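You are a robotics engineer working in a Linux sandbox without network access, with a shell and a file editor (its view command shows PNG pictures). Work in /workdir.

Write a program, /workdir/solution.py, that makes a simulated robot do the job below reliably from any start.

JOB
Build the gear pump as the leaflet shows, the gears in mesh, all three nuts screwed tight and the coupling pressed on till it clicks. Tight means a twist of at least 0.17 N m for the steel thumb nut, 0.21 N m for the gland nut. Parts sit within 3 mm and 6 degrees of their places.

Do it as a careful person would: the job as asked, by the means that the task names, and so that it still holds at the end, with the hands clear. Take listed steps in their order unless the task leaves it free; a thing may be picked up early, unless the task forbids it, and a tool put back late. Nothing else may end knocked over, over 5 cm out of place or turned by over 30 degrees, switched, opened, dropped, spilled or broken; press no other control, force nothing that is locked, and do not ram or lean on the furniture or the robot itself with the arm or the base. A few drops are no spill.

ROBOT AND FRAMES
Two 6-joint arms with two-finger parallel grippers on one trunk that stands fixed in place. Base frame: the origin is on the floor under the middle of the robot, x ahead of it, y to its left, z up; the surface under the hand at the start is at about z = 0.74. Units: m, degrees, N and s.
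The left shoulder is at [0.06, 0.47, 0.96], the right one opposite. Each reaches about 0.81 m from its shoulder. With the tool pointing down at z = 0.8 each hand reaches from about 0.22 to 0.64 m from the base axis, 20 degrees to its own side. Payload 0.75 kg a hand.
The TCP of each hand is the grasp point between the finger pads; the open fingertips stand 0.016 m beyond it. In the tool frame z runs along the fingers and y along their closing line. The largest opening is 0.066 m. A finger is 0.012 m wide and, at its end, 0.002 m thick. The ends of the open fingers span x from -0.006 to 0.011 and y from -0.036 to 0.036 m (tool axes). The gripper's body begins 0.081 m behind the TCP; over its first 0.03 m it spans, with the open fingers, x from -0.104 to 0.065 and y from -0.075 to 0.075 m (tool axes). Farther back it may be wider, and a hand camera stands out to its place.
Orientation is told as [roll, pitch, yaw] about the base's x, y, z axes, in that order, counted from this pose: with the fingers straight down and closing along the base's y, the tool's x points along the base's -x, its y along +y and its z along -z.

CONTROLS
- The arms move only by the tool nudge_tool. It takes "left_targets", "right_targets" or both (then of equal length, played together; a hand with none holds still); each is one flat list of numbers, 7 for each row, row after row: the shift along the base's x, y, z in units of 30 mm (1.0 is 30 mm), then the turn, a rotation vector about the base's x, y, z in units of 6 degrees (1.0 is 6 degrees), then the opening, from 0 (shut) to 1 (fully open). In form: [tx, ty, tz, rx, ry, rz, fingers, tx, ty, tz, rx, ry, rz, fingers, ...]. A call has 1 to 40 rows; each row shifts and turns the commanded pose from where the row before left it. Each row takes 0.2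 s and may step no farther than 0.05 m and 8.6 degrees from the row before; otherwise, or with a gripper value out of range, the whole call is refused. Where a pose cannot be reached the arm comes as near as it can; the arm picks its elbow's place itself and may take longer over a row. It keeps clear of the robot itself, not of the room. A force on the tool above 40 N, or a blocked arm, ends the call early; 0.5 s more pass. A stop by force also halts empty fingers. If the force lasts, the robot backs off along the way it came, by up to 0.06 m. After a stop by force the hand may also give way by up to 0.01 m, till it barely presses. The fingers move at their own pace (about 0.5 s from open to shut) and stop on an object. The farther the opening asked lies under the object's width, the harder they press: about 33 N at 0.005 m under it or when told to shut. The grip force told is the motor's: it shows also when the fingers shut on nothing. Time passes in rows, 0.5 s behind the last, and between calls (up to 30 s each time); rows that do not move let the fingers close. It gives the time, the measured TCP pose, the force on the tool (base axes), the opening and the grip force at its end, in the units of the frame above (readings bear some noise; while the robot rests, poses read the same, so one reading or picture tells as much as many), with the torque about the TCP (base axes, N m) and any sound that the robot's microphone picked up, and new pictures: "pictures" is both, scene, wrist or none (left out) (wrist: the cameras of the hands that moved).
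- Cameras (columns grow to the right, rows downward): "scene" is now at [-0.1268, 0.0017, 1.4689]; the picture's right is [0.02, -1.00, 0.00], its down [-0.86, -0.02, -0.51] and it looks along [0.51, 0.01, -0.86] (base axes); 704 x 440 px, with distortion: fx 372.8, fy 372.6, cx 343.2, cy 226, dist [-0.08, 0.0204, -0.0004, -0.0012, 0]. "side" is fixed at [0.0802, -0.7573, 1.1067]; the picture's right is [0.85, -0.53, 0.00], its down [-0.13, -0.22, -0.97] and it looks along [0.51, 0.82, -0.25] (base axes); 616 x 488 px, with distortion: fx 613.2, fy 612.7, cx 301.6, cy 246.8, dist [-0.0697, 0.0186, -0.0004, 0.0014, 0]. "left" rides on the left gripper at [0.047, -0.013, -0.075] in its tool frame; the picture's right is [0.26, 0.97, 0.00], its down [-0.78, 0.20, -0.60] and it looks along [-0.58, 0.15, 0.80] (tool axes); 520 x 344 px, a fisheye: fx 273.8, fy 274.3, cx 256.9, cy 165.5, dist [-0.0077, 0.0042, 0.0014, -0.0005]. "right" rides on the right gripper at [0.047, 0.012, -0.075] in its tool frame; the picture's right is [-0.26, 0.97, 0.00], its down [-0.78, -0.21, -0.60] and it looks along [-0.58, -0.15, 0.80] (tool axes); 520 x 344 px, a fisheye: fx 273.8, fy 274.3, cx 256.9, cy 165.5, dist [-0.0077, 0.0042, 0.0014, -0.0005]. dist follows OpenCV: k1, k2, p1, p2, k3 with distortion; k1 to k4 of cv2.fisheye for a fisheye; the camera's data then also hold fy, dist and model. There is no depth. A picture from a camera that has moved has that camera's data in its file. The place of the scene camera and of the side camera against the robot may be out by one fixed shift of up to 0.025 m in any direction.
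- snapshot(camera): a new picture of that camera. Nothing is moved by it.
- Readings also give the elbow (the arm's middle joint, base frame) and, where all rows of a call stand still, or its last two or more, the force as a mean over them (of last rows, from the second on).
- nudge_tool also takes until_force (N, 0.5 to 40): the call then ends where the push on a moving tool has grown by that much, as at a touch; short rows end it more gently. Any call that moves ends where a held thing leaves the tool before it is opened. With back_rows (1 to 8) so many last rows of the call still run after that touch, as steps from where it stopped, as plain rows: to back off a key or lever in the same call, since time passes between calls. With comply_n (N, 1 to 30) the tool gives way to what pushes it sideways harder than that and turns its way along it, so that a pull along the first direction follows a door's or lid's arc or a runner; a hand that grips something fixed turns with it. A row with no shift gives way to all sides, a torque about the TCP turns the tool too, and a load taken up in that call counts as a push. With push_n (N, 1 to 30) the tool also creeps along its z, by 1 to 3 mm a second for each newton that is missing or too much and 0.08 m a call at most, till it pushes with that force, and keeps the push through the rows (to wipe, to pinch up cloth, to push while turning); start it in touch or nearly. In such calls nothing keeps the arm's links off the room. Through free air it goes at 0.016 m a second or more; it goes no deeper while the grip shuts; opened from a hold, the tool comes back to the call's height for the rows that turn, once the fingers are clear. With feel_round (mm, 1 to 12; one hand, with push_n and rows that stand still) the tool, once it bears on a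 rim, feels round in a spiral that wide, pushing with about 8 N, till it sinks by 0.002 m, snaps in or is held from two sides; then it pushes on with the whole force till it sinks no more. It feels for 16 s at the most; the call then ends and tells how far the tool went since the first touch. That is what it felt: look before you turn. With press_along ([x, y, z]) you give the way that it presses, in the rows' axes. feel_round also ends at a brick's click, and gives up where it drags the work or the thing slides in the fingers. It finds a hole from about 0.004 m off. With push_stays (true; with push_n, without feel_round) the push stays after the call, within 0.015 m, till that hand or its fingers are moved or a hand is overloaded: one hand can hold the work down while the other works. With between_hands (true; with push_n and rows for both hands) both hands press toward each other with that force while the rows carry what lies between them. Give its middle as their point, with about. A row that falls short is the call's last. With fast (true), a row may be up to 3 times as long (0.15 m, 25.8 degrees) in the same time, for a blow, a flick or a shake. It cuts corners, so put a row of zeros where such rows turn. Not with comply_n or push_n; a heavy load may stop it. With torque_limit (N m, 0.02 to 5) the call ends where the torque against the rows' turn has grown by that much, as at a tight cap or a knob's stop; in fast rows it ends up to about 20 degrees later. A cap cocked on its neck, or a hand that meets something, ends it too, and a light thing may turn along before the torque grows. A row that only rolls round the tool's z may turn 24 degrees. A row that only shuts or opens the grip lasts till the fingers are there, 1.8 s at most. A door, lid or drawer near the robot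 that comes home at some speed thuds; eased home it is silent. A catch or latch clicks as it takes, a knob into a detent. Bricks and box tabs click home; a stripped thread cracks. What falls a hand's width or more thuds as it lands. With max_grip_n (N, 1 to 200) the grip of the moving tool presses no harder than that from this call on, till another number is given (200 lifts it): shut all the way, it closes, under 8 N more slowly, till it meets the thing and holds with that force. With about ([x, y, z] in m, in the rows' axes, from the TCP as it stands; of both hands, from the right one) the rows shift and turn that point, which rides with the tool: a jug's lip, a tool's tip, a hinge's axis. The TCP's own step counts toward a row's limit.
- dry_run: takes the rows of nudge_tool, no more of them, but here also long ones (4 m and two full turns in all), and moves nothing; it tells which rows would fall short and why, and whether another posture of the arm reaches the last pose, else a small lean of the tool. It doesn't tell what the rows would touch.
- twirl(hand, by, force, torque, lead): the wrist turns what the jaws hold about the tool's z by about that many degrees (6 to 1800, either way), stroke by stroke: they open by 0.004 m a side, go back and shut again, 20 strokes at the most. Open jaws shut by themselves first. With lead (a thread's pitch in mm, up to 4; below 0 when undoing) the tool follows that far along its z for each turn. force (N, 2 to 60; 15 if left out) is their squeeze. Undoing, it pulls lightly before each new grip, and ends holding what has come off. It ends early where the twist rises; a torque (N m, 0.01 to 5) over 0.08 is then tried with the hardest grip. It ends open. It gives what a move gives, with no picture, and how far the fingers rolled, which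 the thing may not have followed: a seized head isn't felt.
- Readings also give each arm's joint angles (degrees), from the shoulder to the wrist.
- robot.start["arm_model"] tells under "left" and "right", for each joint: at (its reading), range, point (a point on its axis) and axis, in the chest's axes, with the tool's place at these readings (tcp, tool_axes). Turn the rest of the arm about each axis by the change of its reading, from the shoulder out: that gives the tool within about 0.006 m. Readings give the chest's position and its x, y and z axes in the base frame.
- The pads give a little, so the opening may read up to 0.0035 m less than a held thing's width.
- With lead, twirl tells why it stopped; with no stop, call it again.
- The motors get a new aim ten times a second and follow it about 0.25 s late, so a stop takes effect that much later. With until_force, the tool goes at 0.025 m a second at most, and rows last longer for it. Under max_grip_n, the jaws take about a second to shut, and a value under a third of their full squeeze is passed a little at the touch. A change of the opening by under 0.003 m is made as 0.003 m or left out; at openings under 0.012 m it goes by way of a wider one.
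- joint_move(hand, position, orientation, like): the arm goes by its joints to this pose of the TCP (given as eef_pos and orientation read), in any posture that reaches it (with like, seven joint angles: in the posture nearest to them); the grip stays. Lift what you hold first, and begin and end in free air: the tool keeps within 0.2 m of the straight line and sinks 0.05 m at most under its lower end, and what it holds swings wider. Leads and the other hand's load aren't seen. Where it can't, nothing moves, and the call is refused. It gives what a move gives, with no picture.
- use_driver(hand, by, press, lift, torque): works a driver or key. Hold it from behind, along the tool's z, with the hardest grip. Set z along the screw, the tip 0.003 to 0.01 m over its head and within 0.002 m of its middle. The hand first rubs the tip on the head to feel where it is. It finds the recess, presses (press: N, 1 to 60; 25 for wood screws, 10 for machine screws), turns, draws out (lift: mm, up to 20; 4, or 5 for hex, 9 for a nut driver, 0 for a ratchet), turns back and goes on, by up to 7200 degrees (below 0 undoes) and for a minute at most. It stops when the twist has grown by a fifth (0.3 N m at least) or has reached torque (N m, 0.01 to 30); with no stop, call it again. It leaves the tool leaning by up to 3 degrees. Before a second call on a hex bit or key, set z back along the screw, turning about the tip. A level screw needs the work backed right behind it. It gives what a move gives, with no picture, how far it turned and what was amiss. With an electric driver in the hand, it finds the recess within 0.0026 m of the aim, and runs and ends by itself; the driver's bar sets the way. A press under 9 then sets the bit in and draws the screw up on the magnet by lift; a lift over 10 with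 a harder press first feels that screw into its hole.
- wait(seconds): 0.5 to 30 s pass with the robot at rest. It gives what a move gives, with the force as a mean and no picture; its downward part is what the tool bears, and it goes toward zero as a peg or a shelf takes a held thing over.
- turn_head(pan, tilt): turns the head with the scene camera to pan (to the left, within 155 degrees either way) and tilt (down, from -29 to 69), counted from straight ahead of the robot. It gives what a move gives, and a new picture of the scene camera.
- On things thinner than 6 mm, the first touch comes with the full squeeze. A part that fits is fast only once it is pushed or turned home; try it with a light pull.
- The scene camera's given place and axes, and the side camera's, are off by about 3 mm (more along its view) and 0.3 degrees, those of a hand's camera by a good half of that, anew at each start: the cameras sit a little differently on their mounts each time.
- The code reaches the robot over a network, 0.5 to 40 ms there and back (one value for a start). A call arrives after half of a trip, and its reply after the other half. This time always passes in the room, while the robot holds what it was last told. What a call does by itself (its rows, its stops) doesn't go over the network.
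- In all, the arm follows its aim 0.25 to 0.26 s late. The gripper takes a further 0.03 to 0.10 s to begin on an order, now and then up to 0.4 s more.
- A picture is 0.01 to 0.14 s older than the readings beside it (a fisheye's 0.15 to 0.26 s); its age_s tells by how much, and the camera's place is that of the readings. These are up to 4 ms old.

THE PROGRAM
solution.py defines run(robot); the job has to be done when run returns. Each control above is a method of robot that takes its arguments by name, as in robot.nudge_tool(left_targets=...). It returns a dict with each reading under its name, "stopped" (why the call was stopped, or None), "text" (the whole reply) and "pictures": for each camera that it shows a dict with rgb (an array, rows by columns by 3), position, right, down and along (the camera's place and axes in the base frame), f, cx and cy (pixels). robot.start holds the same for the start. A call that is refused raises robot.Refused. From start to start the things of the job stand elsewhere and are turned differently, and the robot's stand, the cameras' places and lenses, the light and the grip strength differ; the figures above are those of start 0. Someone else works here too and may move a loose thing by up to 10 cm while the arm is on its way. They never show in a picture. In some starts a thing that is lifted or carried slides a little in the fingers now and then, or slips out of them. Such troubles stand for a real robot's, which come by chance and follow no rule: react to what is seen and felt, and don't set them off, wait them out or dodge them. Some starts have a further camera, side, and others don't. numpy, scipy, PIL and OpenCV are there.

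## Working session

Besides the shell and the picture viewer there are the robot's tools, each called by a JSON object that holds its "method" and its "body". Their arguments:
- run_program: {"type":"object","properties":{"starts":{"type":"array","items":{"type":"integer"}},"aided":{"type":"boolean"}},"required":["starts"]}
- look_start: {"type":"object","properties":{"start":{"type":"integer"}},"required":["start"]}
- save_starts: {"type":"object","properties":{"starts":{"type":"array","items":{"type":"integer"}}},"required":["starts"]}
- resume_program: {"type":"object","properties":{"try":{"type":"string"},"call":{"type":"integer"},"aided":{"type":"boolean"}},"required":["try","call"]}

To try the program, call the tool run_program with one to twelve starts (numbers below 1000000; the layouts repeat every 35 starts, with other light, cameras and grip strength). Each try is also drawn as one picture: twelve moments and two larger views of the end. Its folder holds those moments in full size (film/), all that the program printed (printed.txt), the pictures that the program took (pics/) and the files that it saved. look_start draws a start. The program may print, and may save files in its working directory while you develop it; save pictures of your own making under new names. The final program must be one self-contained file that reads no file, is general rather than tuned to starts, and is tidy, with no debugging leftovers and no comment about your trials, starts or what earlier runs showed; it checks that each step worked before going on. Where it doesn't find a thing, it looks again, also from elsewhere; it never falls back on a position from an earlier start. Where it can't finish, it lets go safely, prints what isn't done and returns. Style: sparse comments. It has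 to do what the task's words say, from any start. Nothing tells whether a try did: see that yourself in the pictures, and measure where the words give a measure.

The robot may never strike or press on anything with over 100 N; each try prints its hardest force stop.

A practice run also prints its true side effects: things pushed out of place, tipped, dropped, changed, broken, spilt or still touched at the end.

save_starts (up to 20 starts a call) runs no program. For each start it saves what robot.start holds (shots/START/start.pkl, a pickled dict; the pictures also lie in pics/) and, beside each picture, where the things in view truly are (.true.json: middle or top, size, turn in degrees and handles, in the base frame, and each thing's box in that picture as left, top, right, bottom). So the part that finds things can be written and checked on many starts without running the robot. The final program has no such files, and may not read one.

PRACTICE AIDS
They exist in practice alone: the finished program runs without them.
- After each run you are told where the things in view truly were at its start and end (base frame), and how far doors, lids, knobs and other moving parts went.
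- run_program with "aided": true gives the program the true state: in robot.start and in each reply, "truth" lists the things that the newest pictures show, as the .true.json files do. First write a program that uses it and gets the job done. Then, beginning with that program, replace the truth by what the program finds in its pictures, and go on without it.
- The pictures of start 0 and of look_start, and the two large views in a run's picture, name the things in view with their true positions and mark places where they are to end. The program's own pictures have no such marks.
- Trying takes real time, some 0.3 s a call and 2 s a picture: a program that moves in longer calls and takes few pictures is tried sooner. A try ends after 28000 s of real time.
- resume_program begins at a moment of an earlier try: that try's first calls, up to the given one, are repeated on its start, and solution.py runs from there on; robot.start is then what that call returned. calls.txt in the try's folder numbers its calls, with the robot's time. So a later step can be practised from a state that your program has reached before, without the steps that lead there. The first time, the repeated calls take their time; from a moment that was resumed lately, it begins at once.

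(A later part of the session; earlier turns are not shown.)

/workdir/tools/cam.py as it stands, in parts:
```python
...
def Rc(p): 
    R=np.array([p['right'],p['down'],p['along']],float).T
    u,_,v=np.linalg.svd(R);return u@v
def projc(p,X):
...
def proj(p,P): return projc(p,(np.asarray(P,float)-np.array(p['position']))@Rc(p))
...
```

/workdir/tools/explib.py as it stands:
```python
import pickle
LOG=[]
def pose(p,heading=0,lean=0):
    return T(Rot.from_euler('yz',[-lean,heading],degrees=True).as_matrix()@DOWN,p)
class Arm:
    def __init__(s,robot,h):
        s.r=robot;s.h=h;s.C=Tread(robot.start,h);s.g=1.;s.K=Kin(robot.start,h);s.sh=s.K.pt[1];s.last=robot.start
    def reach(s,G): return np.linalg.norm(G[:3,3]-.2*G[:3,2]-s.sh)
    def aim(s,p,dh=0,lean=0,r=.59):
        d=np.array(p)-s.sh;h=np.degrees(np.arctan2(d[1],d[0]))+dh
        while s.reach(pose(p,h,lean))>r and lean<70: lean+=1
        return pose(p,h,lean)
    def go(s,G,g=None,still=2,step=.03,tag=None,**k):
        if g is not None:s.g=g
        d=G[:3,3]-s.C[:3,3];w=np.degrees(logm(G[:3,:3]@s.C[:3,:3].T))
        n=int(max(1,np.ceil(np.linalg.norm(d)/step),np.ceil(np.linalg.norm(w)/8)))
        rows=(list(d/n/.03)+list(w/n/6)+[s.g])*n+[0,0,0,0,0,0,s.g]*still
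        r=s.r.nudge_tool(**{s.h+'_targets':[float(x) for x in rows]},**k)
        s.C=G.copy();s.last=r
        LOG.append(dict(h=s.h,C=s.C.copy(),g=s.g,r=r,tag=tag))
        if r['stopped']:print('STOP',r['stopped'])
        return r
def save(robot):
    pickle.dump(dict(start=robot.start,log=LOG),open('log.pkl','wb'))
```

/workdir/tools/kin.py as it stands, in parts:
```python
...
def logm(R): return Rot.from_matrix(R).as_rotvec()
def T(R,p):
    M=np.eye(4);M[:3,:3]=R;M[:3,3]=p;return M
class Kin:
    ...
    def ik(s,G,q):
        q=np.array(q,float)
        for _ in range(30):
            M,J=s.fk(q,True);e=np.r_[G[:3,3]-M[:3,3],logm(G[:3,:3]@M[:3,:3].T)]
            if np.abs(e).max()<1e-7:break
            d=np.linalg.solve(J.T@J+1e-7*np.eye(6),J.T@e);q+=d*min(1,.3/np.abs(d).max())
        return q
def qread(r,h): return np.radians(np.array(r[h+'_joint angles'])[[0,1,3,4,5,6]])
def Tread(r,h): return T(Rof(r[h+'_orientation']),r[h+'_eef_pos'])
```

View /workdir/pics/l.png

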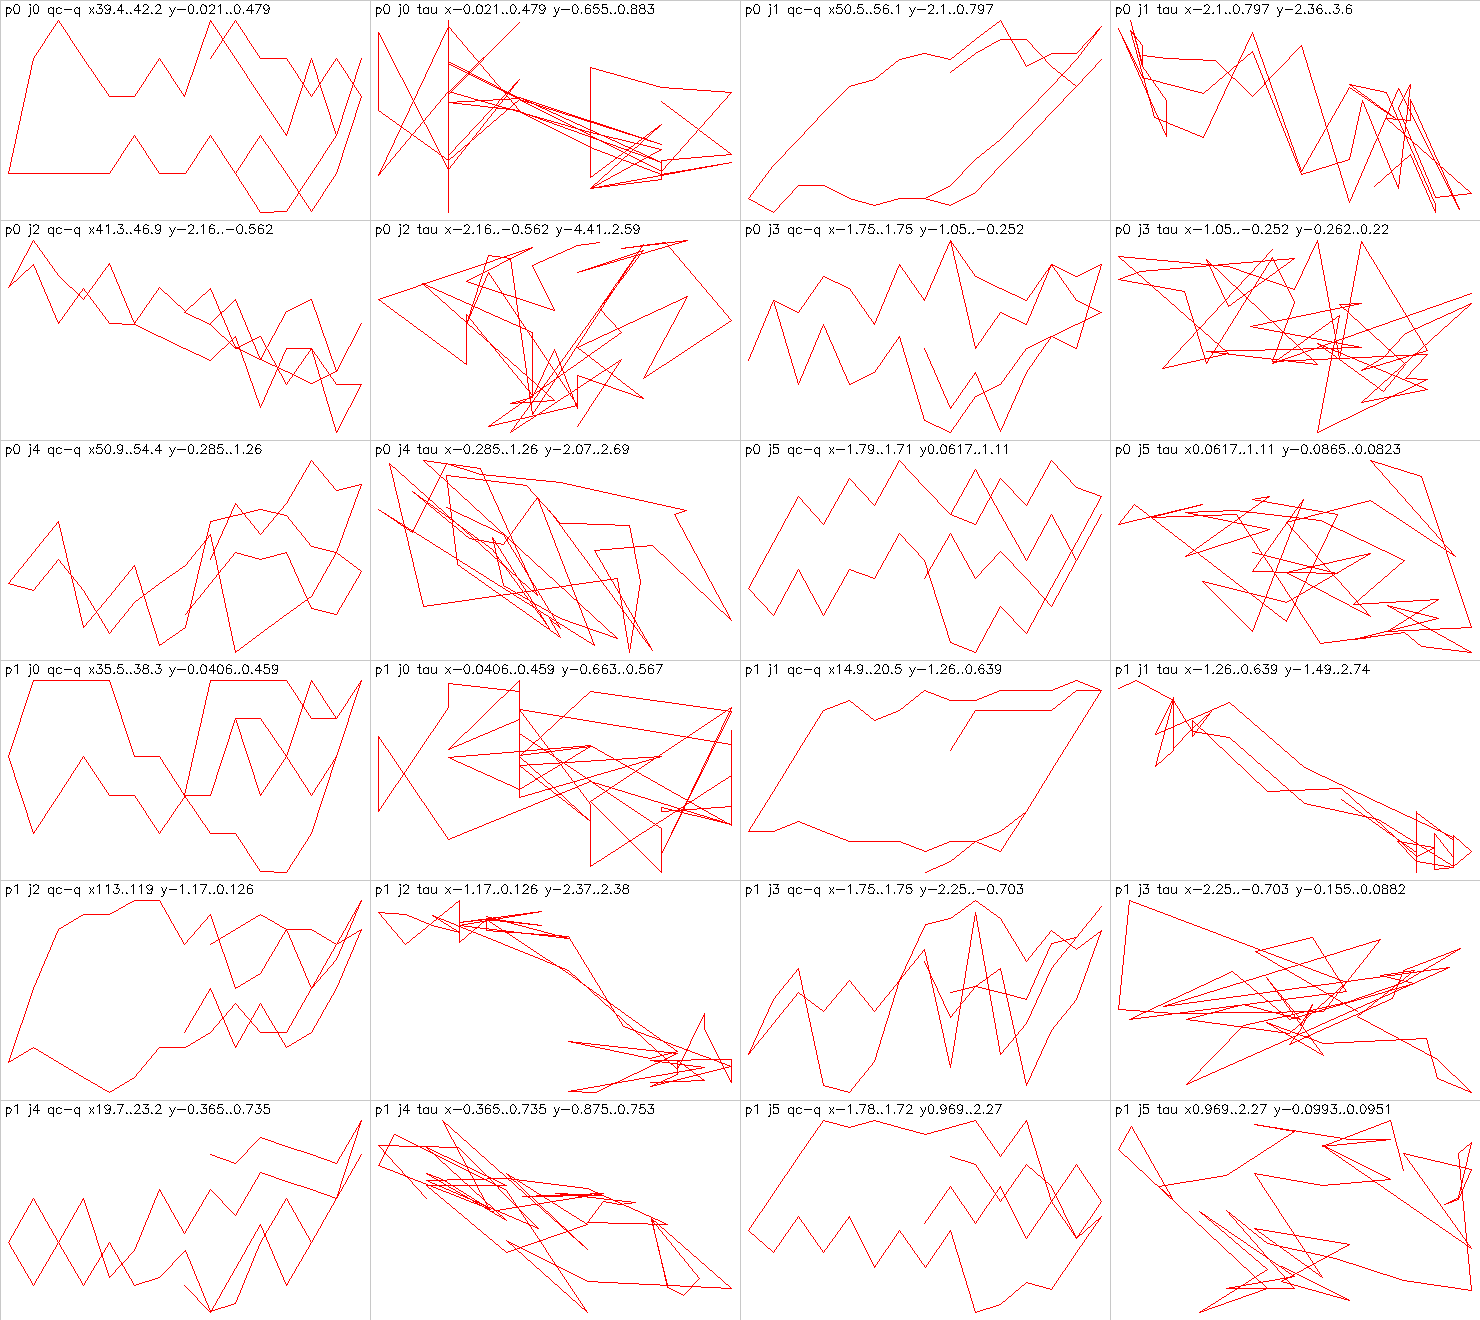

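```bash
cd /workdir; python3 - <<'EOF'
import sys,pickle;sys.path.insert(0,'/workdir/tools')
from kin import *
np.set_printoptions(precision=2,suppress=True,linewidth=200)
D=pickle.load(open('runs/006_start0/log.pkl','rb'))
K=Kin(D['start'],'left')
print(D['start']['left_eef_pos'],D['start']['left_orientation'])
for tag in ('j0_0','j1_4'):
  n=0
  for e in D['log']:
    if e['tag']==tag and n<24:
        n+=1
        r=e['r'];q=qread(r,'left');qc=K.ik(e['C'],q);G=Tread(r,'left')
        print(e['tag'],(G[:3,3]-e['C'][:3,3])*1e3,np.degrees(logm(G[:3,:3]@e['C'][:3,:3].T)),np.degrees(q),np.degrees(qc-q),r['time'])
EOF
```

```text
[0.3401, 0.2944, 1.0407] [0.4, 0.7, -0.1]
j0_0 [-1.66  5.78 -6.9 ] [ 0.26  0.83 -0.02] [40.6 52.8 46.1  0.6 52.  -0.6] [ 0.38  0.5  -1.96 -0.6   0.61  0.56] 7.0
j0_0 [ 0.38  4.85 -6.  ] [ 0.2   0.76 -0.02] [40.7 53.3 45.   0.7 52.5 -0.8] [ 0.48 -0.   -0.86 -0.7   0.11  0.76] 7.7
j0_0 [-0.47  3.32 -6.4 ] [ 0.2   0.76 -0.22] [41.  53.5 44.7  0.7 52.6 -0.8] [ 0.38 -0.2  -0.56 -0.7   0.01  0.76] 8.4
j0_0 [-0.11  3.58 -6.3 ] [ 0.27  0.7  -0.18] [41.2 53.5 44.7  0.7 52.5 -0.9] [ 0.38 -0.2  -0.56 -0.7   0.11  0.86] 9.1
j0_0 [-0.95  2.93 -8.1 ] [ 0.14  0.68 -0.13] [41.5 53.5 45.1  0.6 52.1 -0.6] [ 0.28 -0.2  -0.96 -0.6   0.51  0.56] 9.8
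j0_0 [-0.58  3.48 -8.2 ] [ 0.21  0.62 -0.18] [41.6 53.5 45.1  0.7 52.1 -0.8] [ 0.38 -0.2  -0.96 -0.7   0.51  0.76] 10.5
j0_0 [-0.7   3.23 -8.4 ] [ 0.21  0.62 -0.28] [41.9 53.5 45.1  0.7 52.1 -0.8] [ 0.28 -0.2  -0.96 -0.7   0.51  0.76] 11.4
j0_0 [ -2.68   1.78 -10.4 ] [ 0.34  0.77 -0.48] [41.9 53.5 45.4  0.7 51.9 -0.8] [ 0.08 -0.2  -1.26 -0.7   0.71  0.76] 12.1
j0_0 [ -3.65   1.13 -10.5 ] [ 0.28  0.83 -0.42] [41.8 53.5 45.4  0.7 52.  -0.7] [-0.02 -0.2  -1.26 -0.7   0.61  0.66] 12.8
j0_0 [ -3.51   1.68 -10.7 ] [ 0.41  0.98 -0.42] [41.5 53.5 45.4  0.7 52.1 -0.7] [ 0.08 -0.2  -1.26 -0.7   0.51  0.66] 13.6
j0_0 [-2.57  2.42 -9.8 ] [ 0.47  0.92 -0.57] [41.2 53.5 45.3  0.7 52.3 -0.9] [ 0.18 -0.2  -1.16 -0.7   0.31  0.86] 14.3
j0_0 [-2.12  0.85 -5.8 ] [ 0.27  0.83 -0.52] [41.1 53.5 44.5  0.7 52.8 -0.8] [ 0.08 -0.2  -0.36 -0.7  -0.19  0.76] 15.0
j0_0 [-1.76  1.48 -6.1 ] [ 0.26  0.83 -0.42] [40.8 53.6 44.5  0.7 52.8 -0.8] [ 0.18 -0.3  -0.36 -0.7  -0.19  0.76] 15.7
j0_0 [-2.3  0.8 -6. ] [ 0.26  0.83 -0.52] [40.7 53.6 44.4  0.7 52.8 -0.8] [ 0.08 -0.3  -0.26 -0.7  -0.19  0.76] 16.5
j0_0 [-1.63  0.82 -6.7 ] [ 0.06  0.61 -0.43] [40.5 53.6 44.6  0.7 52.3 -0.8] [ 0.08 -0.3  -0.46 -0.7   0.31  0.76] 17.2
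j0_0 [-2.16  1.23 -8.7 ] [ 0.19  0.76 -0.42] [40.2 53.6 44.9  0.7 52.2 -0.8] [ 0.18 -0.3  -0.76 -0.7   0.41  0.76] 17.9
j0_0 [-2.48  0.84 -8.9 ] [ 0.19  0.76 -0.42] [40.1 53.6 45.   0.7 52.1 -0.7] [ 0.08 -0.3  -0.86 -0.7   0.51  0.66] 18.6
j0_0 [-2.19  1.14 -8.9 ] [ 0.18  0.76 -0.42] [39.9 53.6 45.   0.7 52.1 -0.7] [ 0.08 -0.3  -0.86 -0.7   0.51  0.66] 19.4
j0_0 [-2.7   0.53 -9.  ] [ 0.18  0.76 -0.52] [39.7 53.6 45.   0.7 52.1 -0.8] [ 0.08 -0.3  -0.86 -0.7   0.51  0.76] 20.1
j0_0 [-2.5   0.92 -9.1 ] [ 0.11  0.82 -0.37] [39.5 53.6 45.   0.7 52.1 -0.7] [ 0.08 -0.3  -0.86 -0.7   0.51  0.66] 20.8
j0_0 [-2.39  1.01 -9.6 ] [ 0.24  0.84 -0.52] [39.3 53.6 45.   0.8 52.2 -0.9] [ 0.08 -0.3  -0.86 -0.8   0.41  0.86] 21.5
j0_0 [ -1.5    3.72 -11.5 ] [ 0.31  0.92 -0.32] [39.2 53.6 45.4  0.8 52.  -0.9] [ 0.38 -0.3  -1.26 -0.8   0.61  0.86] 22.2
j0_0 [ -0.7    5.13 -11.9 ] [ 0.44  1.07 -0.12] [39.3 53.6 45.4  0.8 52.1 -0.9] [ 0.48 -0.3  -1.26 -0.8   0.51  0.86] 22.9
j0_0 [ -1.29   4.44 -11.7 ] [0.31 1.05 0.03] [39.6 53.6 45.4  0.7 52.1 -0.6] [ 0.38 -0.3  -1.26 -0.7   0.51  0.56] 23.6
j1_4 [-0.77  2.73 -3.33] [-0.13  0.28  0.02] [ 36.5  17.9 116.3   1.2  21.2  -1.4] [ 0.36 -0.16 -0.47 -1.2   0.54  1.37] 329.5
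j1_4 [-1.13  2.55 -3.47] [-0.17  0.38 -0.02] [ 36.5  17.9 116.3   1.2  21.5  -1.3] [ 0.36 -0.16 -0.47 -1.2   0.49  1.27] 330.2
j1_4 [-0.6   1.77 -3.11] [-0.32  0.18 -0.01] [ 36.5  17.9 116.3   1.2  21.6  -1.3] [ 0.36 -0.16 -0.47 -1.2   0.64  1.27] 331.0
j1_4 [-0.86  2.3  -3.46] [-0.23  0.3  -0.01] [ 36.5  17.9 116.3   1.2  21.9  -1.3] [ 0.36 -0.16 -0.47 -1.2   0.59  1.27] 331.7
j1_4 [-1.22  2.22 -3.4 ] [-0.2   0.34 -0.01] [ 36.5  17.9 116.3   1.3  22.2  -1.3] [ 0.36 -0.16 -0.47 -1.3   0.54  1.27] 332.4
j1_4 [-1.39  2.44 -3.25] [-0.25  0.43  0.05] [ 36.5  17.9 116.4   1.3  22.5  -1.3] [ 0.36 -0.16 -0.57 -1.3   0.49  1.27] 333.1
j1_4 [-0.85  2.06 -3.01] [-0.4   0.23  0.05] [ 36.5  17.9 116.4   1.3  22.5  -1.3] [ 0.36 -0.16 -0.57 -1.3   0.74  1.27] 333.8
j1_4 [-1.99  2.64 -3.65] [-0.13  0.6   0.05] [ 36.5  17.9 116.4   1.3  22.7  -1.3] [ 0.36 -0.16 -0.57 -1.3   0.29  1.27] 334.5
j1_4 [-2.72  3.22 -4.  ] [0.02 0.8  0.05] [ 36.5  17.9 116.4   1.3  22.7  -1.3] [ 0.36 -0.16 -0.57 -1.3   0.04  1.27] 335.2
j1_4 [-2.06  2.6  -3.76] [ 0.02  0.48 -0.47] [ 36.5  17.9 116.4   1.5  22.2  -2. ] [ 0.36 -0.16 -0.57 -1.5   0.29  1.97] 335.9
j1_4 [-2.7   3.07 -4.11] [ 0.17  0.68 -0.47] [ 36.5  17.9 116.4   1.5  22.2  -2. ] [ 0.36 -0.16 -0.57 -1.5   0.04  1.97] 336.6
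j1_4 [-3.83  3.35 -4.47] [ 0.24  1.07 -0.45] [ 36.5  17.9 116.4   1.9  22.3  -2.3] [ 0.36 -0.16 -0.57 -1.9  -0.31  2.27] 337.4
j1_4 [-3.77  3.53 -4.53] [ 0.34  1.06 -0.51] [ 36.5  17.9 116.4   1.8  22.1  -2.3] [ 0.36 -0.16 -0.57 -1.8  -0.36  2.27] 338.1
j1_4 [-2.8  2.8 -3.7] [ 0.06  0.83 -0.26] [ 36.5  17.9 116.3   1.8  21.5  -2.1] [ 0.36 -0.16 -0.47 -1.8  -0.01  2.07] 338.8
j1_4 [-3.13  2.97 -3.87] [ 0.01  0.93 -0.2 ] [ 36.5  17.8 116.3   1.9  21.4  -2.1] [ 0.36 -0.06 -0.47 -1.9  -0.16  2.07] 339.6
j1_4 [-2.96  3.35 -3.84] [ 0.12  0.91 -0.16] [ 36.5  17.8 116.3   1.7  21.2  -1.9] [ 0.36 -0.06 -0.47 -1.7  -0.21  1.87] 340.3
j1_4 [-2.89  2.42 -3.52] [ 0.04  0.66 -0.12] [ 36.7  17.8 116.3   1.1  20.7  -1.2] [ 0.16 -0.06 -0.47 -1.1   0.04  1.17] 341.0
j1_4 [-3.42  2.89 -3.9 ] [ 0.26  0.8  -0.08] [ 36.7  17.8 116.3   1.1  20.7  -1.2] [ 0.16 -0.06 -0.47 -1.1  -0.21  1.17] 341.7
j1_4 [-2.64  2.66 -3.48] [ 0.25  0.63 -0.04] [ 36.7  17.8 116.3   0.9  20.2  -1. ] [ 0.16 -0.06 -0.47 -0.9   0.04  0.97] 342.5
j1_4 [-3.37  2.83 -3.87] [ 0.19  0.86 -0.03] [ 36.7  17.8 116.3   1.1  20.2  -1.1] [ 0.16 -0.06 -0.47 -1.1  -0.21  1.07] 343.2
j1_4 [-2.69  2.79 -3.56] [0.19 0.55 0.06] [ 36.7  17.8 116.3   0.7  19.7  -0.7] [ 0.16 -0.06 -0.47 -0.7   0.04  0.67] 344.0
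j1_4 [-2.27  2.03 -3.17] [0.04 0.35 0.06] [ 36.8  17.8 116.3   0.6  19.7  -0.6] [ 0.06 -0.06 -0.47 -0.6   0.29  0.57] 344.7
j1_4 [-2.94  2.56 -3.58] [ 0.19  0.55 -0.04] [ 36.8  17.8 116.3   0.6  20.2  -0.6] [ 0.06 -0.06 -0.47 -0.6   0.04  0.57] 345.4
j1_4 [-2.32  1.99 -3.1 ] [ 0.04  0.35 -0.04] [ 36.8  17.8 116.3   0.6  20.2  -0.6] [ 0.06 -0.06 -0.47 -0.6   0.29  0.57] 346.1
```

```bash
cd /workdir
python3 - <<'EOF'
from PIL import Image
def c(f,box,s): 
    i=Image.open(f).crop(box);return i.resize((int(i.width*s),int(i.height*s)),Image.BICUBIC)
M=Image.new('RGB',(1800,1400))
d='runs/005_start0/pics/'
M.paste(c(d+'126_left.png',(140,30,400,240),3.3),(0,0))
M.paste(c(d+'117_left.png',(140,0,500,170),2.6),(860,0))
M.paste(c('shots/0/pics/000_side.png',(30,30,280,230),3.4),(0,700))
M.paste(c(d+'166_right.png',(90,0,400,130),3),(860,450))
M.paste(c(d+'160_right.png',(140,10,370,150),3.6),(860,850))
M.point(lambda v:min(255,int(255*(v/200)**.8))).save('pics/m.png')
EOF
```

```text
(no output)
```

View /workdir/pics/m.png

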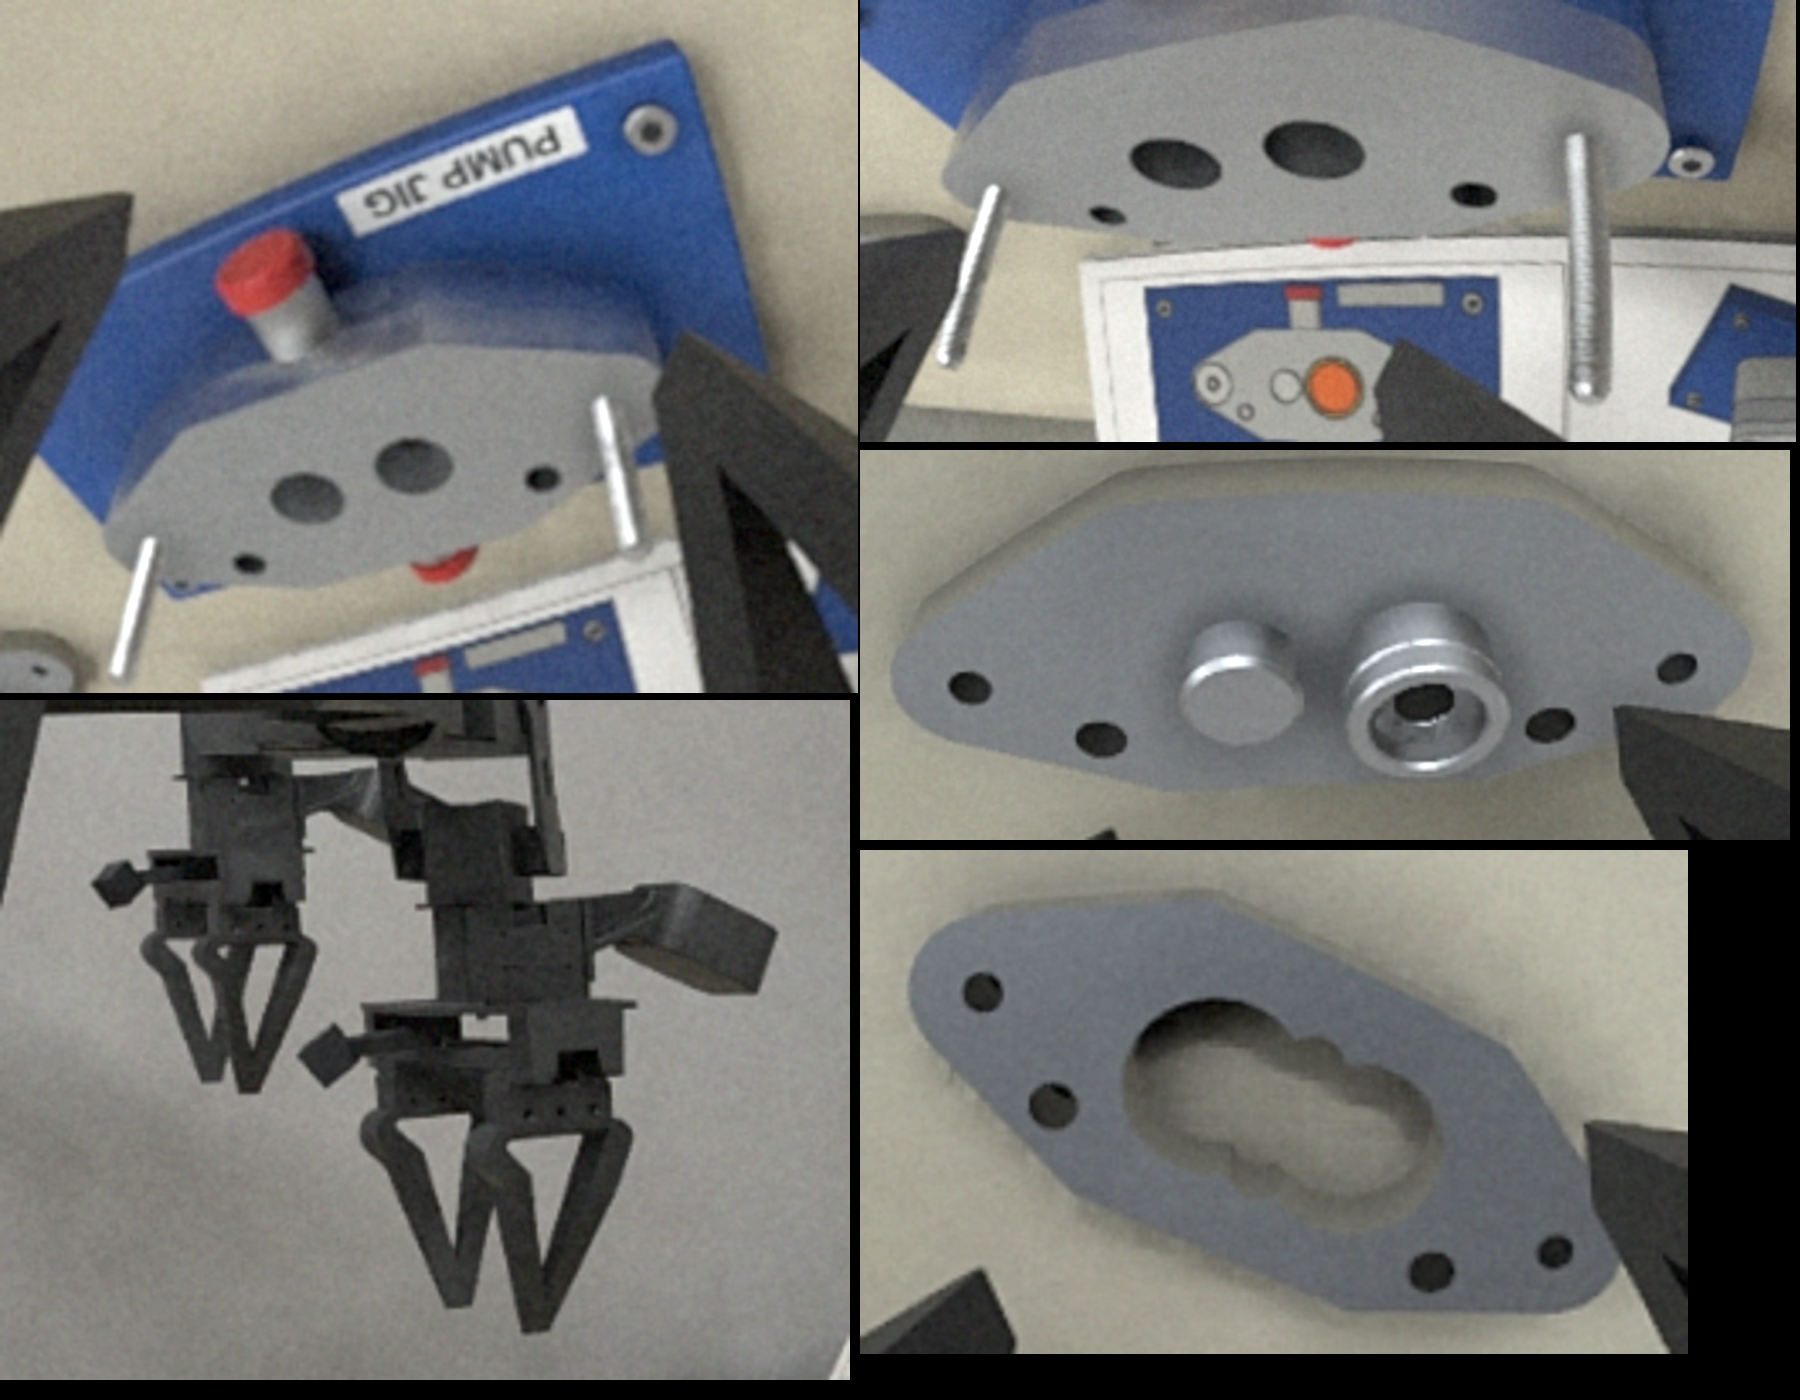

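```bash
cd /workdir; python3 - <<'EOF'
import sys,pickle;sys.path.insert(0,'/workdir/tools')
from kin import *
from cam import *
np.set_printoptions(precision=2,suppress=True,linewidth=200)
for i in range(0,8):
    s=pickle.load(open(f'shots/{i}/start.pkl','rb'))
    o=[]
    for h in('left','right'):
        p=s['pictures'][h];C=np.linalg.inv(Tread(s,h))@T(Rc(p),p['position'])
        o.append(np.r_[C[:3,3]*1e3,np.degrees(logm(C[:3,:3])),p['f'],p['cx'],p['cy']])
    print(i,*o,p['rgb'].shape,s['pictures']['scene']['f'])
D=pickle.load(open('runs/005_start0/log.pkl','rb'))
ims=[]
for e in D['log']:
    if e['tag']=='fing' and e['g'] in(1,.5,.25):
        h=e['h'];r=e['r'];p=r['pictures'][h];G=Tread(r,h);w=r[h+'_grip_width']
        im=(255*(p['rgb']/200.).clip(0,1)**.5).astype(np.uint8);im=cv2.resize(im[60:260,130:400],None,fx=2.4,fy=2.4,interpolation=cv2.INTER_CUBIC)
        print(h,e['g'],w)
        for sy in(-1,1):
            P=np.array([[x,sy*w/2,z] for x,z in [(.006,0),(.006,.016),(-.006,.016),(-.006,0)]])
            uv=(proj(p,P@G[:3,:3].T+G[:3,3])-[130,60]+.5)*2.4-.5
            cv2.polylines(im,[np.round(uv).astype(np.int32)],True,(255,0,0),1)
        ims.append(im)
Image.fromarray(np.vstack([np.hstack(ims[:3]),np.hstack(ims[3:])])).save('pics/m.png')
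EOF
```

```text
0 [ 47.9  -12.65 -75.71 -31.06 -23.96  72.49 273.8  256.9  165.5 ] [ 48.16  12.56 -76.71 -25.63 -33.35 100.77 273.8  256.9  165.5 ] (344, 520, 3) 372.8
1 [ 47.13 -12.94 -75.58 -31.1  -24.07  72.47 273.8  256.9  165.5 ] [ 47.12  12.1  -76.47 -25.62 -33.4  100.74 273.8  256.9  165.5 ] (344, 520, 3) 367.3
2 [ 47.18 -12.9  -75.94 -31.08 -24.03  72.47 273.8  256.9  165.5 ] [ 47.18  11.82 -76.79 -25.75 -33.41 100.76 273.8  256.9  165.5 ] (344, 520, 3) 309.5
3 [ 47.47 -12.98 -75.83 -31.15 -23.93  72.4  273.8  256.9  165.5 ] [ 47.43  12.38 -76.59 -25.54 -33.36 100.75 273.8  256.9  165.5 ] (344, 520, 3) 299.1
4 [ 46.63 -12.99 -75.44 -31.17 -23.98  72.52 273.8  256.9  165.5 ] [ 47.03  12.09 -76.97 -25.69 -33.36 100.82 273.8  256.9  165.5 ] (344, 520, 3) 364.9
5 [ 47.2  -13.32 -75.55 -31.27 -23.96  72.34 273.8  256.9  165.5 ] [ 47.46  11.96 -76.7  -25.77 -33.3  100.7  273.8  256.9  165.5 ] (344, 520, 3) 352.3
6 [ 46.74 -11.78 -75.82 -31.14 -23.89  72.43 273.8  256.9  165.5 ] [ 46.72  12.6  -76.18 -25.75 -33.32 100.78 273.8  256.9  165.5 ] (344, 520, 3) 302.8
7 [ 47.19 -12.07 -75.5  -31.16 -23.91  72.37 273.8  256.9  165.5 ] [ 47.1   13.04 -76.71 -25.63 -33.31 100.72 273.8  256.9  165.5 ] (344, 520, 3) 333.8
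left 1 0.0661
left 0.5 0.0331
left 0.25 0.0171
right 1 0.0661
right 0.5 0.0331
right 0.25 0.0171
```

View /workdir/pics/m.png

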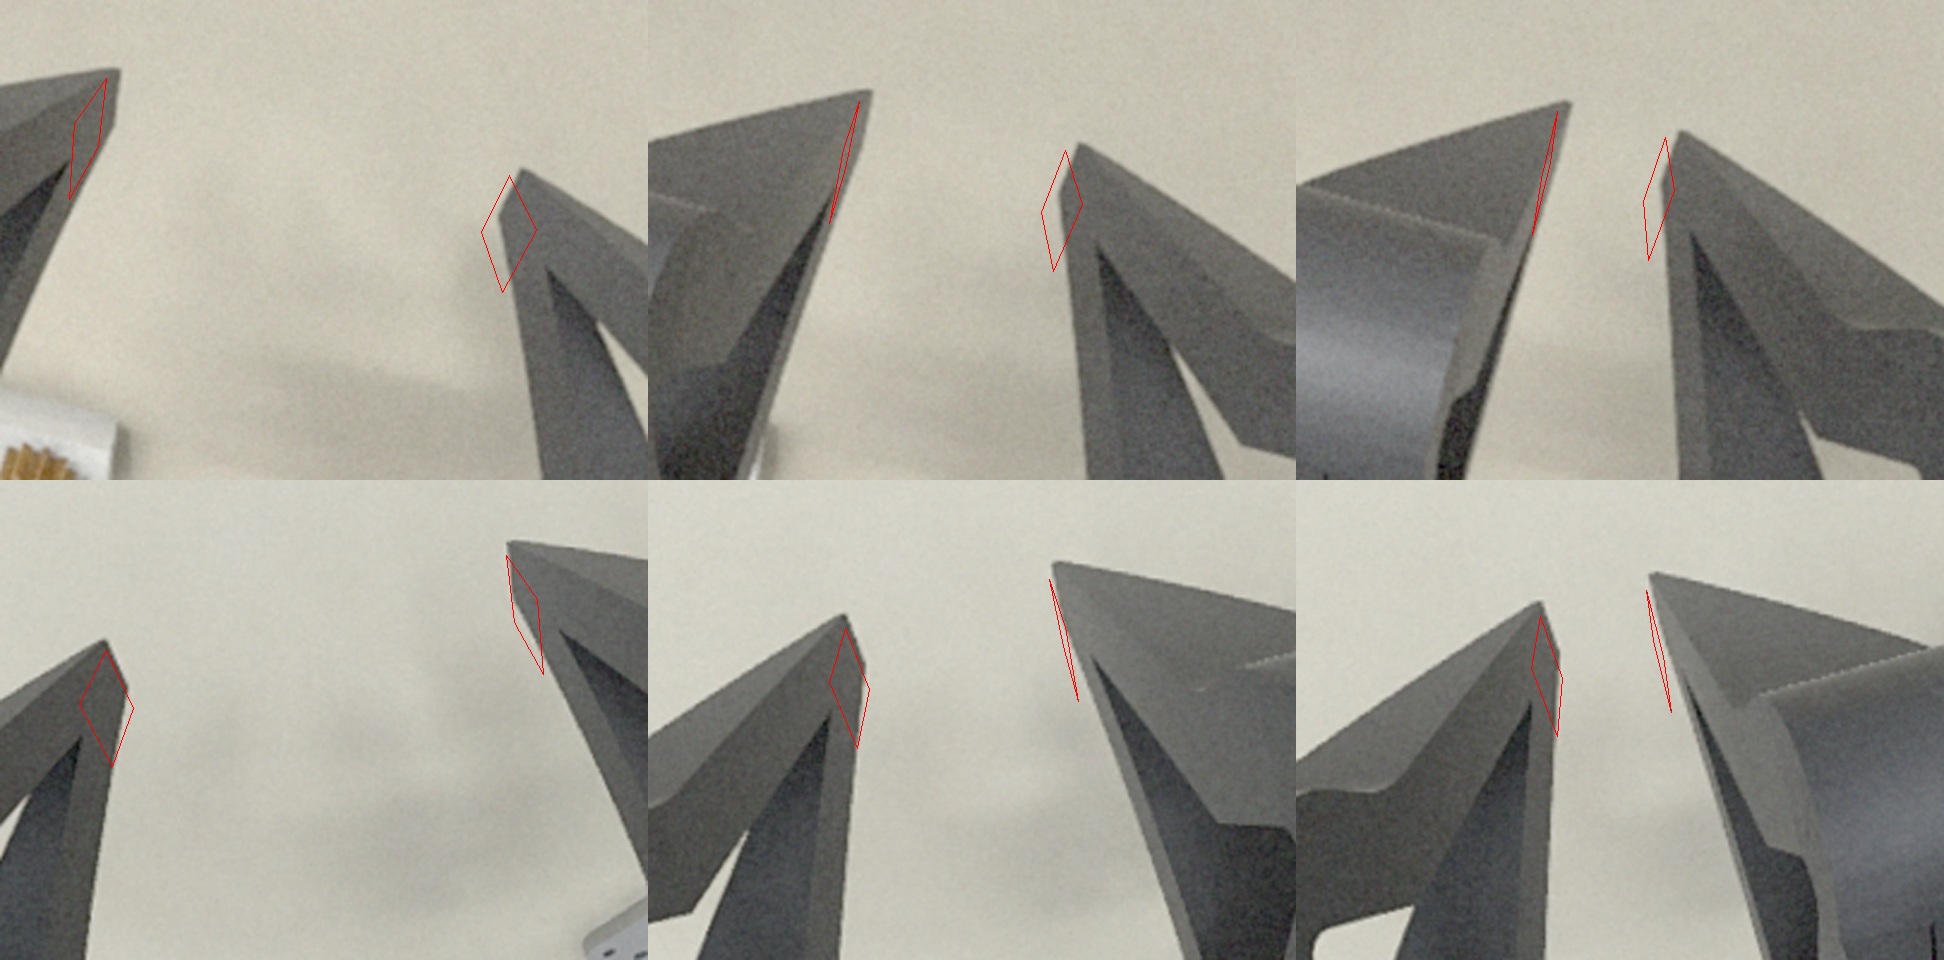

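```bash
mkdir -p /workdir/src; cd /workdir; cat > src/a_geom.py <<'EOF'
"""Builds the gear pump with two soft arms, steering each hand by its own camera."""
import cv2
import numpy as np
from scipy import ndimage
from scipy.optimize import least_squares
from scipy.spatial.transform import Rotation

MM = 1e-3
DEG = np.pi / 180
DOWN = np.diag([-1.0, 1.0, -1.0])
UP = np.array([0.0, 0.0, 1.0])


# ---------------------------------------------------------------- geometry

def rot(vector):
    return cv2.Rodrigues(np.asarray(vector, float))[0]


def rotvec(matrix):
    return Rotation.from_matrix(matrix).as_rotvec()


def frame(p=(0, 0, 0), R=np.eye(3)):
    T = np.eye(4)
    T[:3, :3], T[:3, 3] = R, p
    return T


def inv(T):
    return frame(-T[:3, :3].T @ T[:3, 3], T[:3, :3].T)


def apply(T, points):
    return np.asarray(points) @ T[:3, :3].T + T[:3, 3]


def step(v):
    return frame(v[:3], rot(v[3:]))


def unstep(T):
    return np.r_[T[:3, 3], rotvec(T[:3, :3])]


def adjoint(T):
    """Carries a small step in frame T over to T's parent frame."""
    R = T[:3, :3]
    return np.block([[R, np.cross(T[:3, 3], R.T).T], [np.zeros((3, 3)), R]])


def upright(p, yaw=0.0):
    return frame(p, rot(UP * yaw))


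def shifted(T, d):
    return frame(T[:3, 3] + d, T[:3, :3])


def yaw_of(T):
    return np.arctan2(T[1, 0] - T[0, 1], T[0, 0] + T[1, 1])


def tilt_of(T):
    return np.arccos(np.clip(T[2, 2], -1, 1))


def wrap(angle, period=2 * np.pi):
    return (angle + period / 2) % period - period / 2


def unit(v):
    return v / (np.linalg.norm(v, axis=-1, keepdims=True) + 1e-12)


def spread(*sigma):
    """Covariance of a pose from its sigmas: three in mm, three in degrees."""
    return np.diag((np.array(sigma, float) * np.repeat([MM, DEG], 3)) ** 2)


def leaning(p, heading, lean):
    """Tool pose with level jaws, its fingers leaning from straight down toward heading."""
    return frame(p, rot(UP * heading) @ rot([0, -lean, 0]) @ DOWN)

EOF
cat > tools/fing.py <<'EOF'
import sys,pickle;sys.path.insert(0,'/workdir/tools');sys.path.insert(0,'/workdir/src')
from a_geom import *
import cam, kin
from PIL import Image
np.set_printoptions(precision=2,suppress=True,linewidth=200)
items=[]
def add(key,r,h):
    p=r['pictures'][h];C=inv(kin.Tread(r,h))@frame(p['position'],cam.Rc(p))
    g=cv2.GaussianBlur(p['rgb'].astype(np.float32).mean(2),(0,0),.6)
    items.append(dict(key=key,h=h,p=p,C=C,w=r[h+'_grip_width'],g=g))
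for i in range(35):
    s=pickle.load(open(f'/workdir/shots/{i}/start.pkl','rb'))
    for h in('left','right'): add((i,h),s,h)
D=pickle.load(open('/workdir/runs/005_start0/log.pkl','rb'))
for e in D['log']:
    if e['tag']=='fing' and e['g']>0: add((0,e['h']),e['r'],e['h'])
NOM={h:frame(np.mean([it['C'][:3,3] for it in items if it['h']==h],0),[it for it in items if it['h']==h][0]['C'][:3,:3]) for h in('left','right')}
print(NOM['left'][:3,3]*1e3,NOM['right'][:3,3]*1e3)
keys=sorted({it['key'] for it in items})
# finger (mm): A outer front edge, B tip edge, C inner back edge
g0=np.array([8,1,16, 21,10,-20,  8,0,16,-2.5,0,16,  -2.5,0,16,-16,0,-20.])
mount={k:np.zeros(6) for k in keys}
def pts(g,w,sy):
    L=g.reshape(3,2,3)*MM;out=[]
    for (a,b),ts in zip(L,(np.linspace(.12,.9,10),np.linspace(.25,.75,4),np.linspace(.1,1,10))):
        P=a+ts[:,None]*(b-a);out.append(P)
    P=np.vstack(out);P=P*[1,sy,1]+[0,sy*w/2,0];return P
def pr(it,g,m,sy): return cam.projc(it['p'],apply(inv(NOM[it['h']]@step(m)),pts(g,it['w'],sy)))
def measure(it,g,m,R):
    out=[]
    for sy in(-1,1):
        uv=pr(it,g,m,sy);n=np.zeros_like(uv)
        for a,b in((0,10),(10,14),(14,24)):
            t=unit(np.gradient(uv[a:b],axis=0));n[a:b]=np.stack([t[:,1],-t[:,0]],1)
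        c=(uv[5]+uv[19])/2
        n*=np.sign(((uv-c)*n).sum(1))[:,None]
        s=np.arange(-R-1,R+1.01,.25);q=(uv[:,None]+s[None,:,None]*n[:,None]).astype(np.float32)
        prof=cv2.remap(it['g'],q[...,0],q[...,1],cv2.INTER_CUBIC);d=ndimage.gaussian_filter1d(prof,2,axis=1,order=1)[:,4:-4]
        k=d.argmax(1);ok=(d.max(1)>2.5)&(k>0)&(k<d.shape[1]-1)
        out.append((sy,uv+s[4:-4][k][:,None]*n,n,ok))
    return out
g=g0.copy()
for R in(14,10,6,4,2.5,2):
    M=[measure(it,g,mount[it['key']],R) for it in items]
    def res_it(it,m_,g,m): return np.concatenate([(((pr(it,g,m,sy)-e)*n).sum(1))[ok] for sy,e,n,ok in m_])
    free=[0,1,2,3,4,6,7,8,9,10,11,12,13,14,15,16]
    def f(x):
        gg=g0.copy();gg[free]=x[:len(free)];mm=x[len(free):].reshape(-1,6)*np.repeat([MM,.15*DEG],3)
        r=[res_it(it,m_,gg,mm[keys.index(it['key'])])/.3 for it,m_ in zip(items,M)]
        r=np.concatenate(r);r=np.sign(r)*np.sqrt(4*np.log1p(r*r/4))
        con=[(gg[2]-16)*20,(gg[8]-gg[11])*20,(gg[9]-gg[12])*5,(gg[10]-gg[13])*5,(gg[11]-gg[14])*20,(gg[8]-gg[2])*20]
        return np.r_[r,x[len(free):],(gg-g0)/3,con]
    x=np.r_[g[free],np.concatenate([mount[k]/np.repeat([MM,.15*DEG],3) for k in keys])]
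    from scipy.sparse import lil_matrix
    n=len(f(x));S=lil_matrix((n,len(x)));o=0
    for it,m_ in zip(items,M):
        c=sum(ok.sum() for *_,ok in m_);S[o:o+c,:len(free)]=1;j=len(free)+6*keys.index(it['key']);S[o:o+c,j:j+6]=1;o+=c
    for j in range(len(x)-len(free)):S[o+j,len(free)+j]=1
    S[o+len(x)-len(free):,:len(free)]=1
    sol=least_squares(f,x,jac_sparsity=S,max_nfev=15);x=sol.x
    g[free]=x[:len(free)]
    for k,m in zip(keys,x[len(free):].reshape(-1,6)):mount[k]=m*np.repeat([MM,.15*DEG],3)
    print(R,o,np.median(np.abs(sol.fun[:o]))*.3,g)
for h in('left','right'):
    A=np.array([mount[k] for k in keys if k[1]==h])/np.repeat([MM,DEG],3);print(h,A.mean(0),A.std(0),A[0])
ims=[]
for it in items[-8:]:
    im=(255*(it['p']['rgb']/200.).clip(0,1)**.5).astype(np.uint8);im=np.ascontiguousarray(im)
    for sy in(-1,1):
        for u in pr(it,g,mount[it['key']],sy): cv2.circle(im,(int(round(u[0])),int(round(u[1]))),1,(255,0,0),-1)
    ims.append(im)
Image.fromarray(np.vstack([np.hstack(ims[:4]),np.hstack(ims[4:])])).save('/workdir/pics/m.png')
EOF
time python3 tools/fing.py
```

```text
[ 47.23 -12.4  -75.7 ] [ 47.25  12.56 -76.58]
14 3519 0.1673145256537111 [  9.09   0.88  15.92  16.43  24.18 -20.    17.57   0.18  15.83  -0.8    0.02  15.77  -0.87   0.09  15.79 -13.5    3.53 -20.  ]
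10 3330 0.104309215317464 [  8.67   2.57  15.93  16.6   13.14 -20.    12.15   0.07  15.86  -0.87   0.07  15.81  -0.9   -0.03  15.81 -13.57   3.39 -20.  ]
6 3612 0.08491194351814846 [  8.73   2.21  15.92  16.28  16.1  -20.     9.46   0.12  15.84  -0.9    0.02  15.79  -0.89  -0.03  15.79 -13.56   3.38 -20.  ]
4 3590 0.06259101190793069 [  8.71   2.31  15.92  16.11  16.95 -20.     8.89   0.08  15.83  -0.91  -0.    15.77  -0.91  -0.04  15.77 -13.57   3.39 -20.  ]
2.5 3578 0.0401492088147176 [  8.73   2.27  15.91  16.09  17.07 -20.     8.71   0.08  15.83  -0.94  -0.01  15.77  -0.93  -0.02  15.77 -13.59   3.4  -20.  ]
2 3576 0.03430096901462213 [  8.72   2.28  15.92  16.08  17.07 -20.     8.57   0.09  15.83  -0.94  -0.    15.78  -0.93  -0.02  15.78 -13.59   3.4  -20.  ]
left [ 0.26  0.09  0.13 -0.01  0.07 -0.05] [1.24 1.09 2.07 0.08 0.05 0.12] [-1.7  -0.69 -2.4   0.14  0.05 -0.04]
right [ 0.28 -0.65  0.62  0.03  0.01  0.07] [1.05 0.96 1.98 0.08 0.08 0.11] [-0.97  0.26 -1.6   0.19 -0.08 -0.04]
real	0m19.319s
user	0m19.216s
sys	0m0.228s
```

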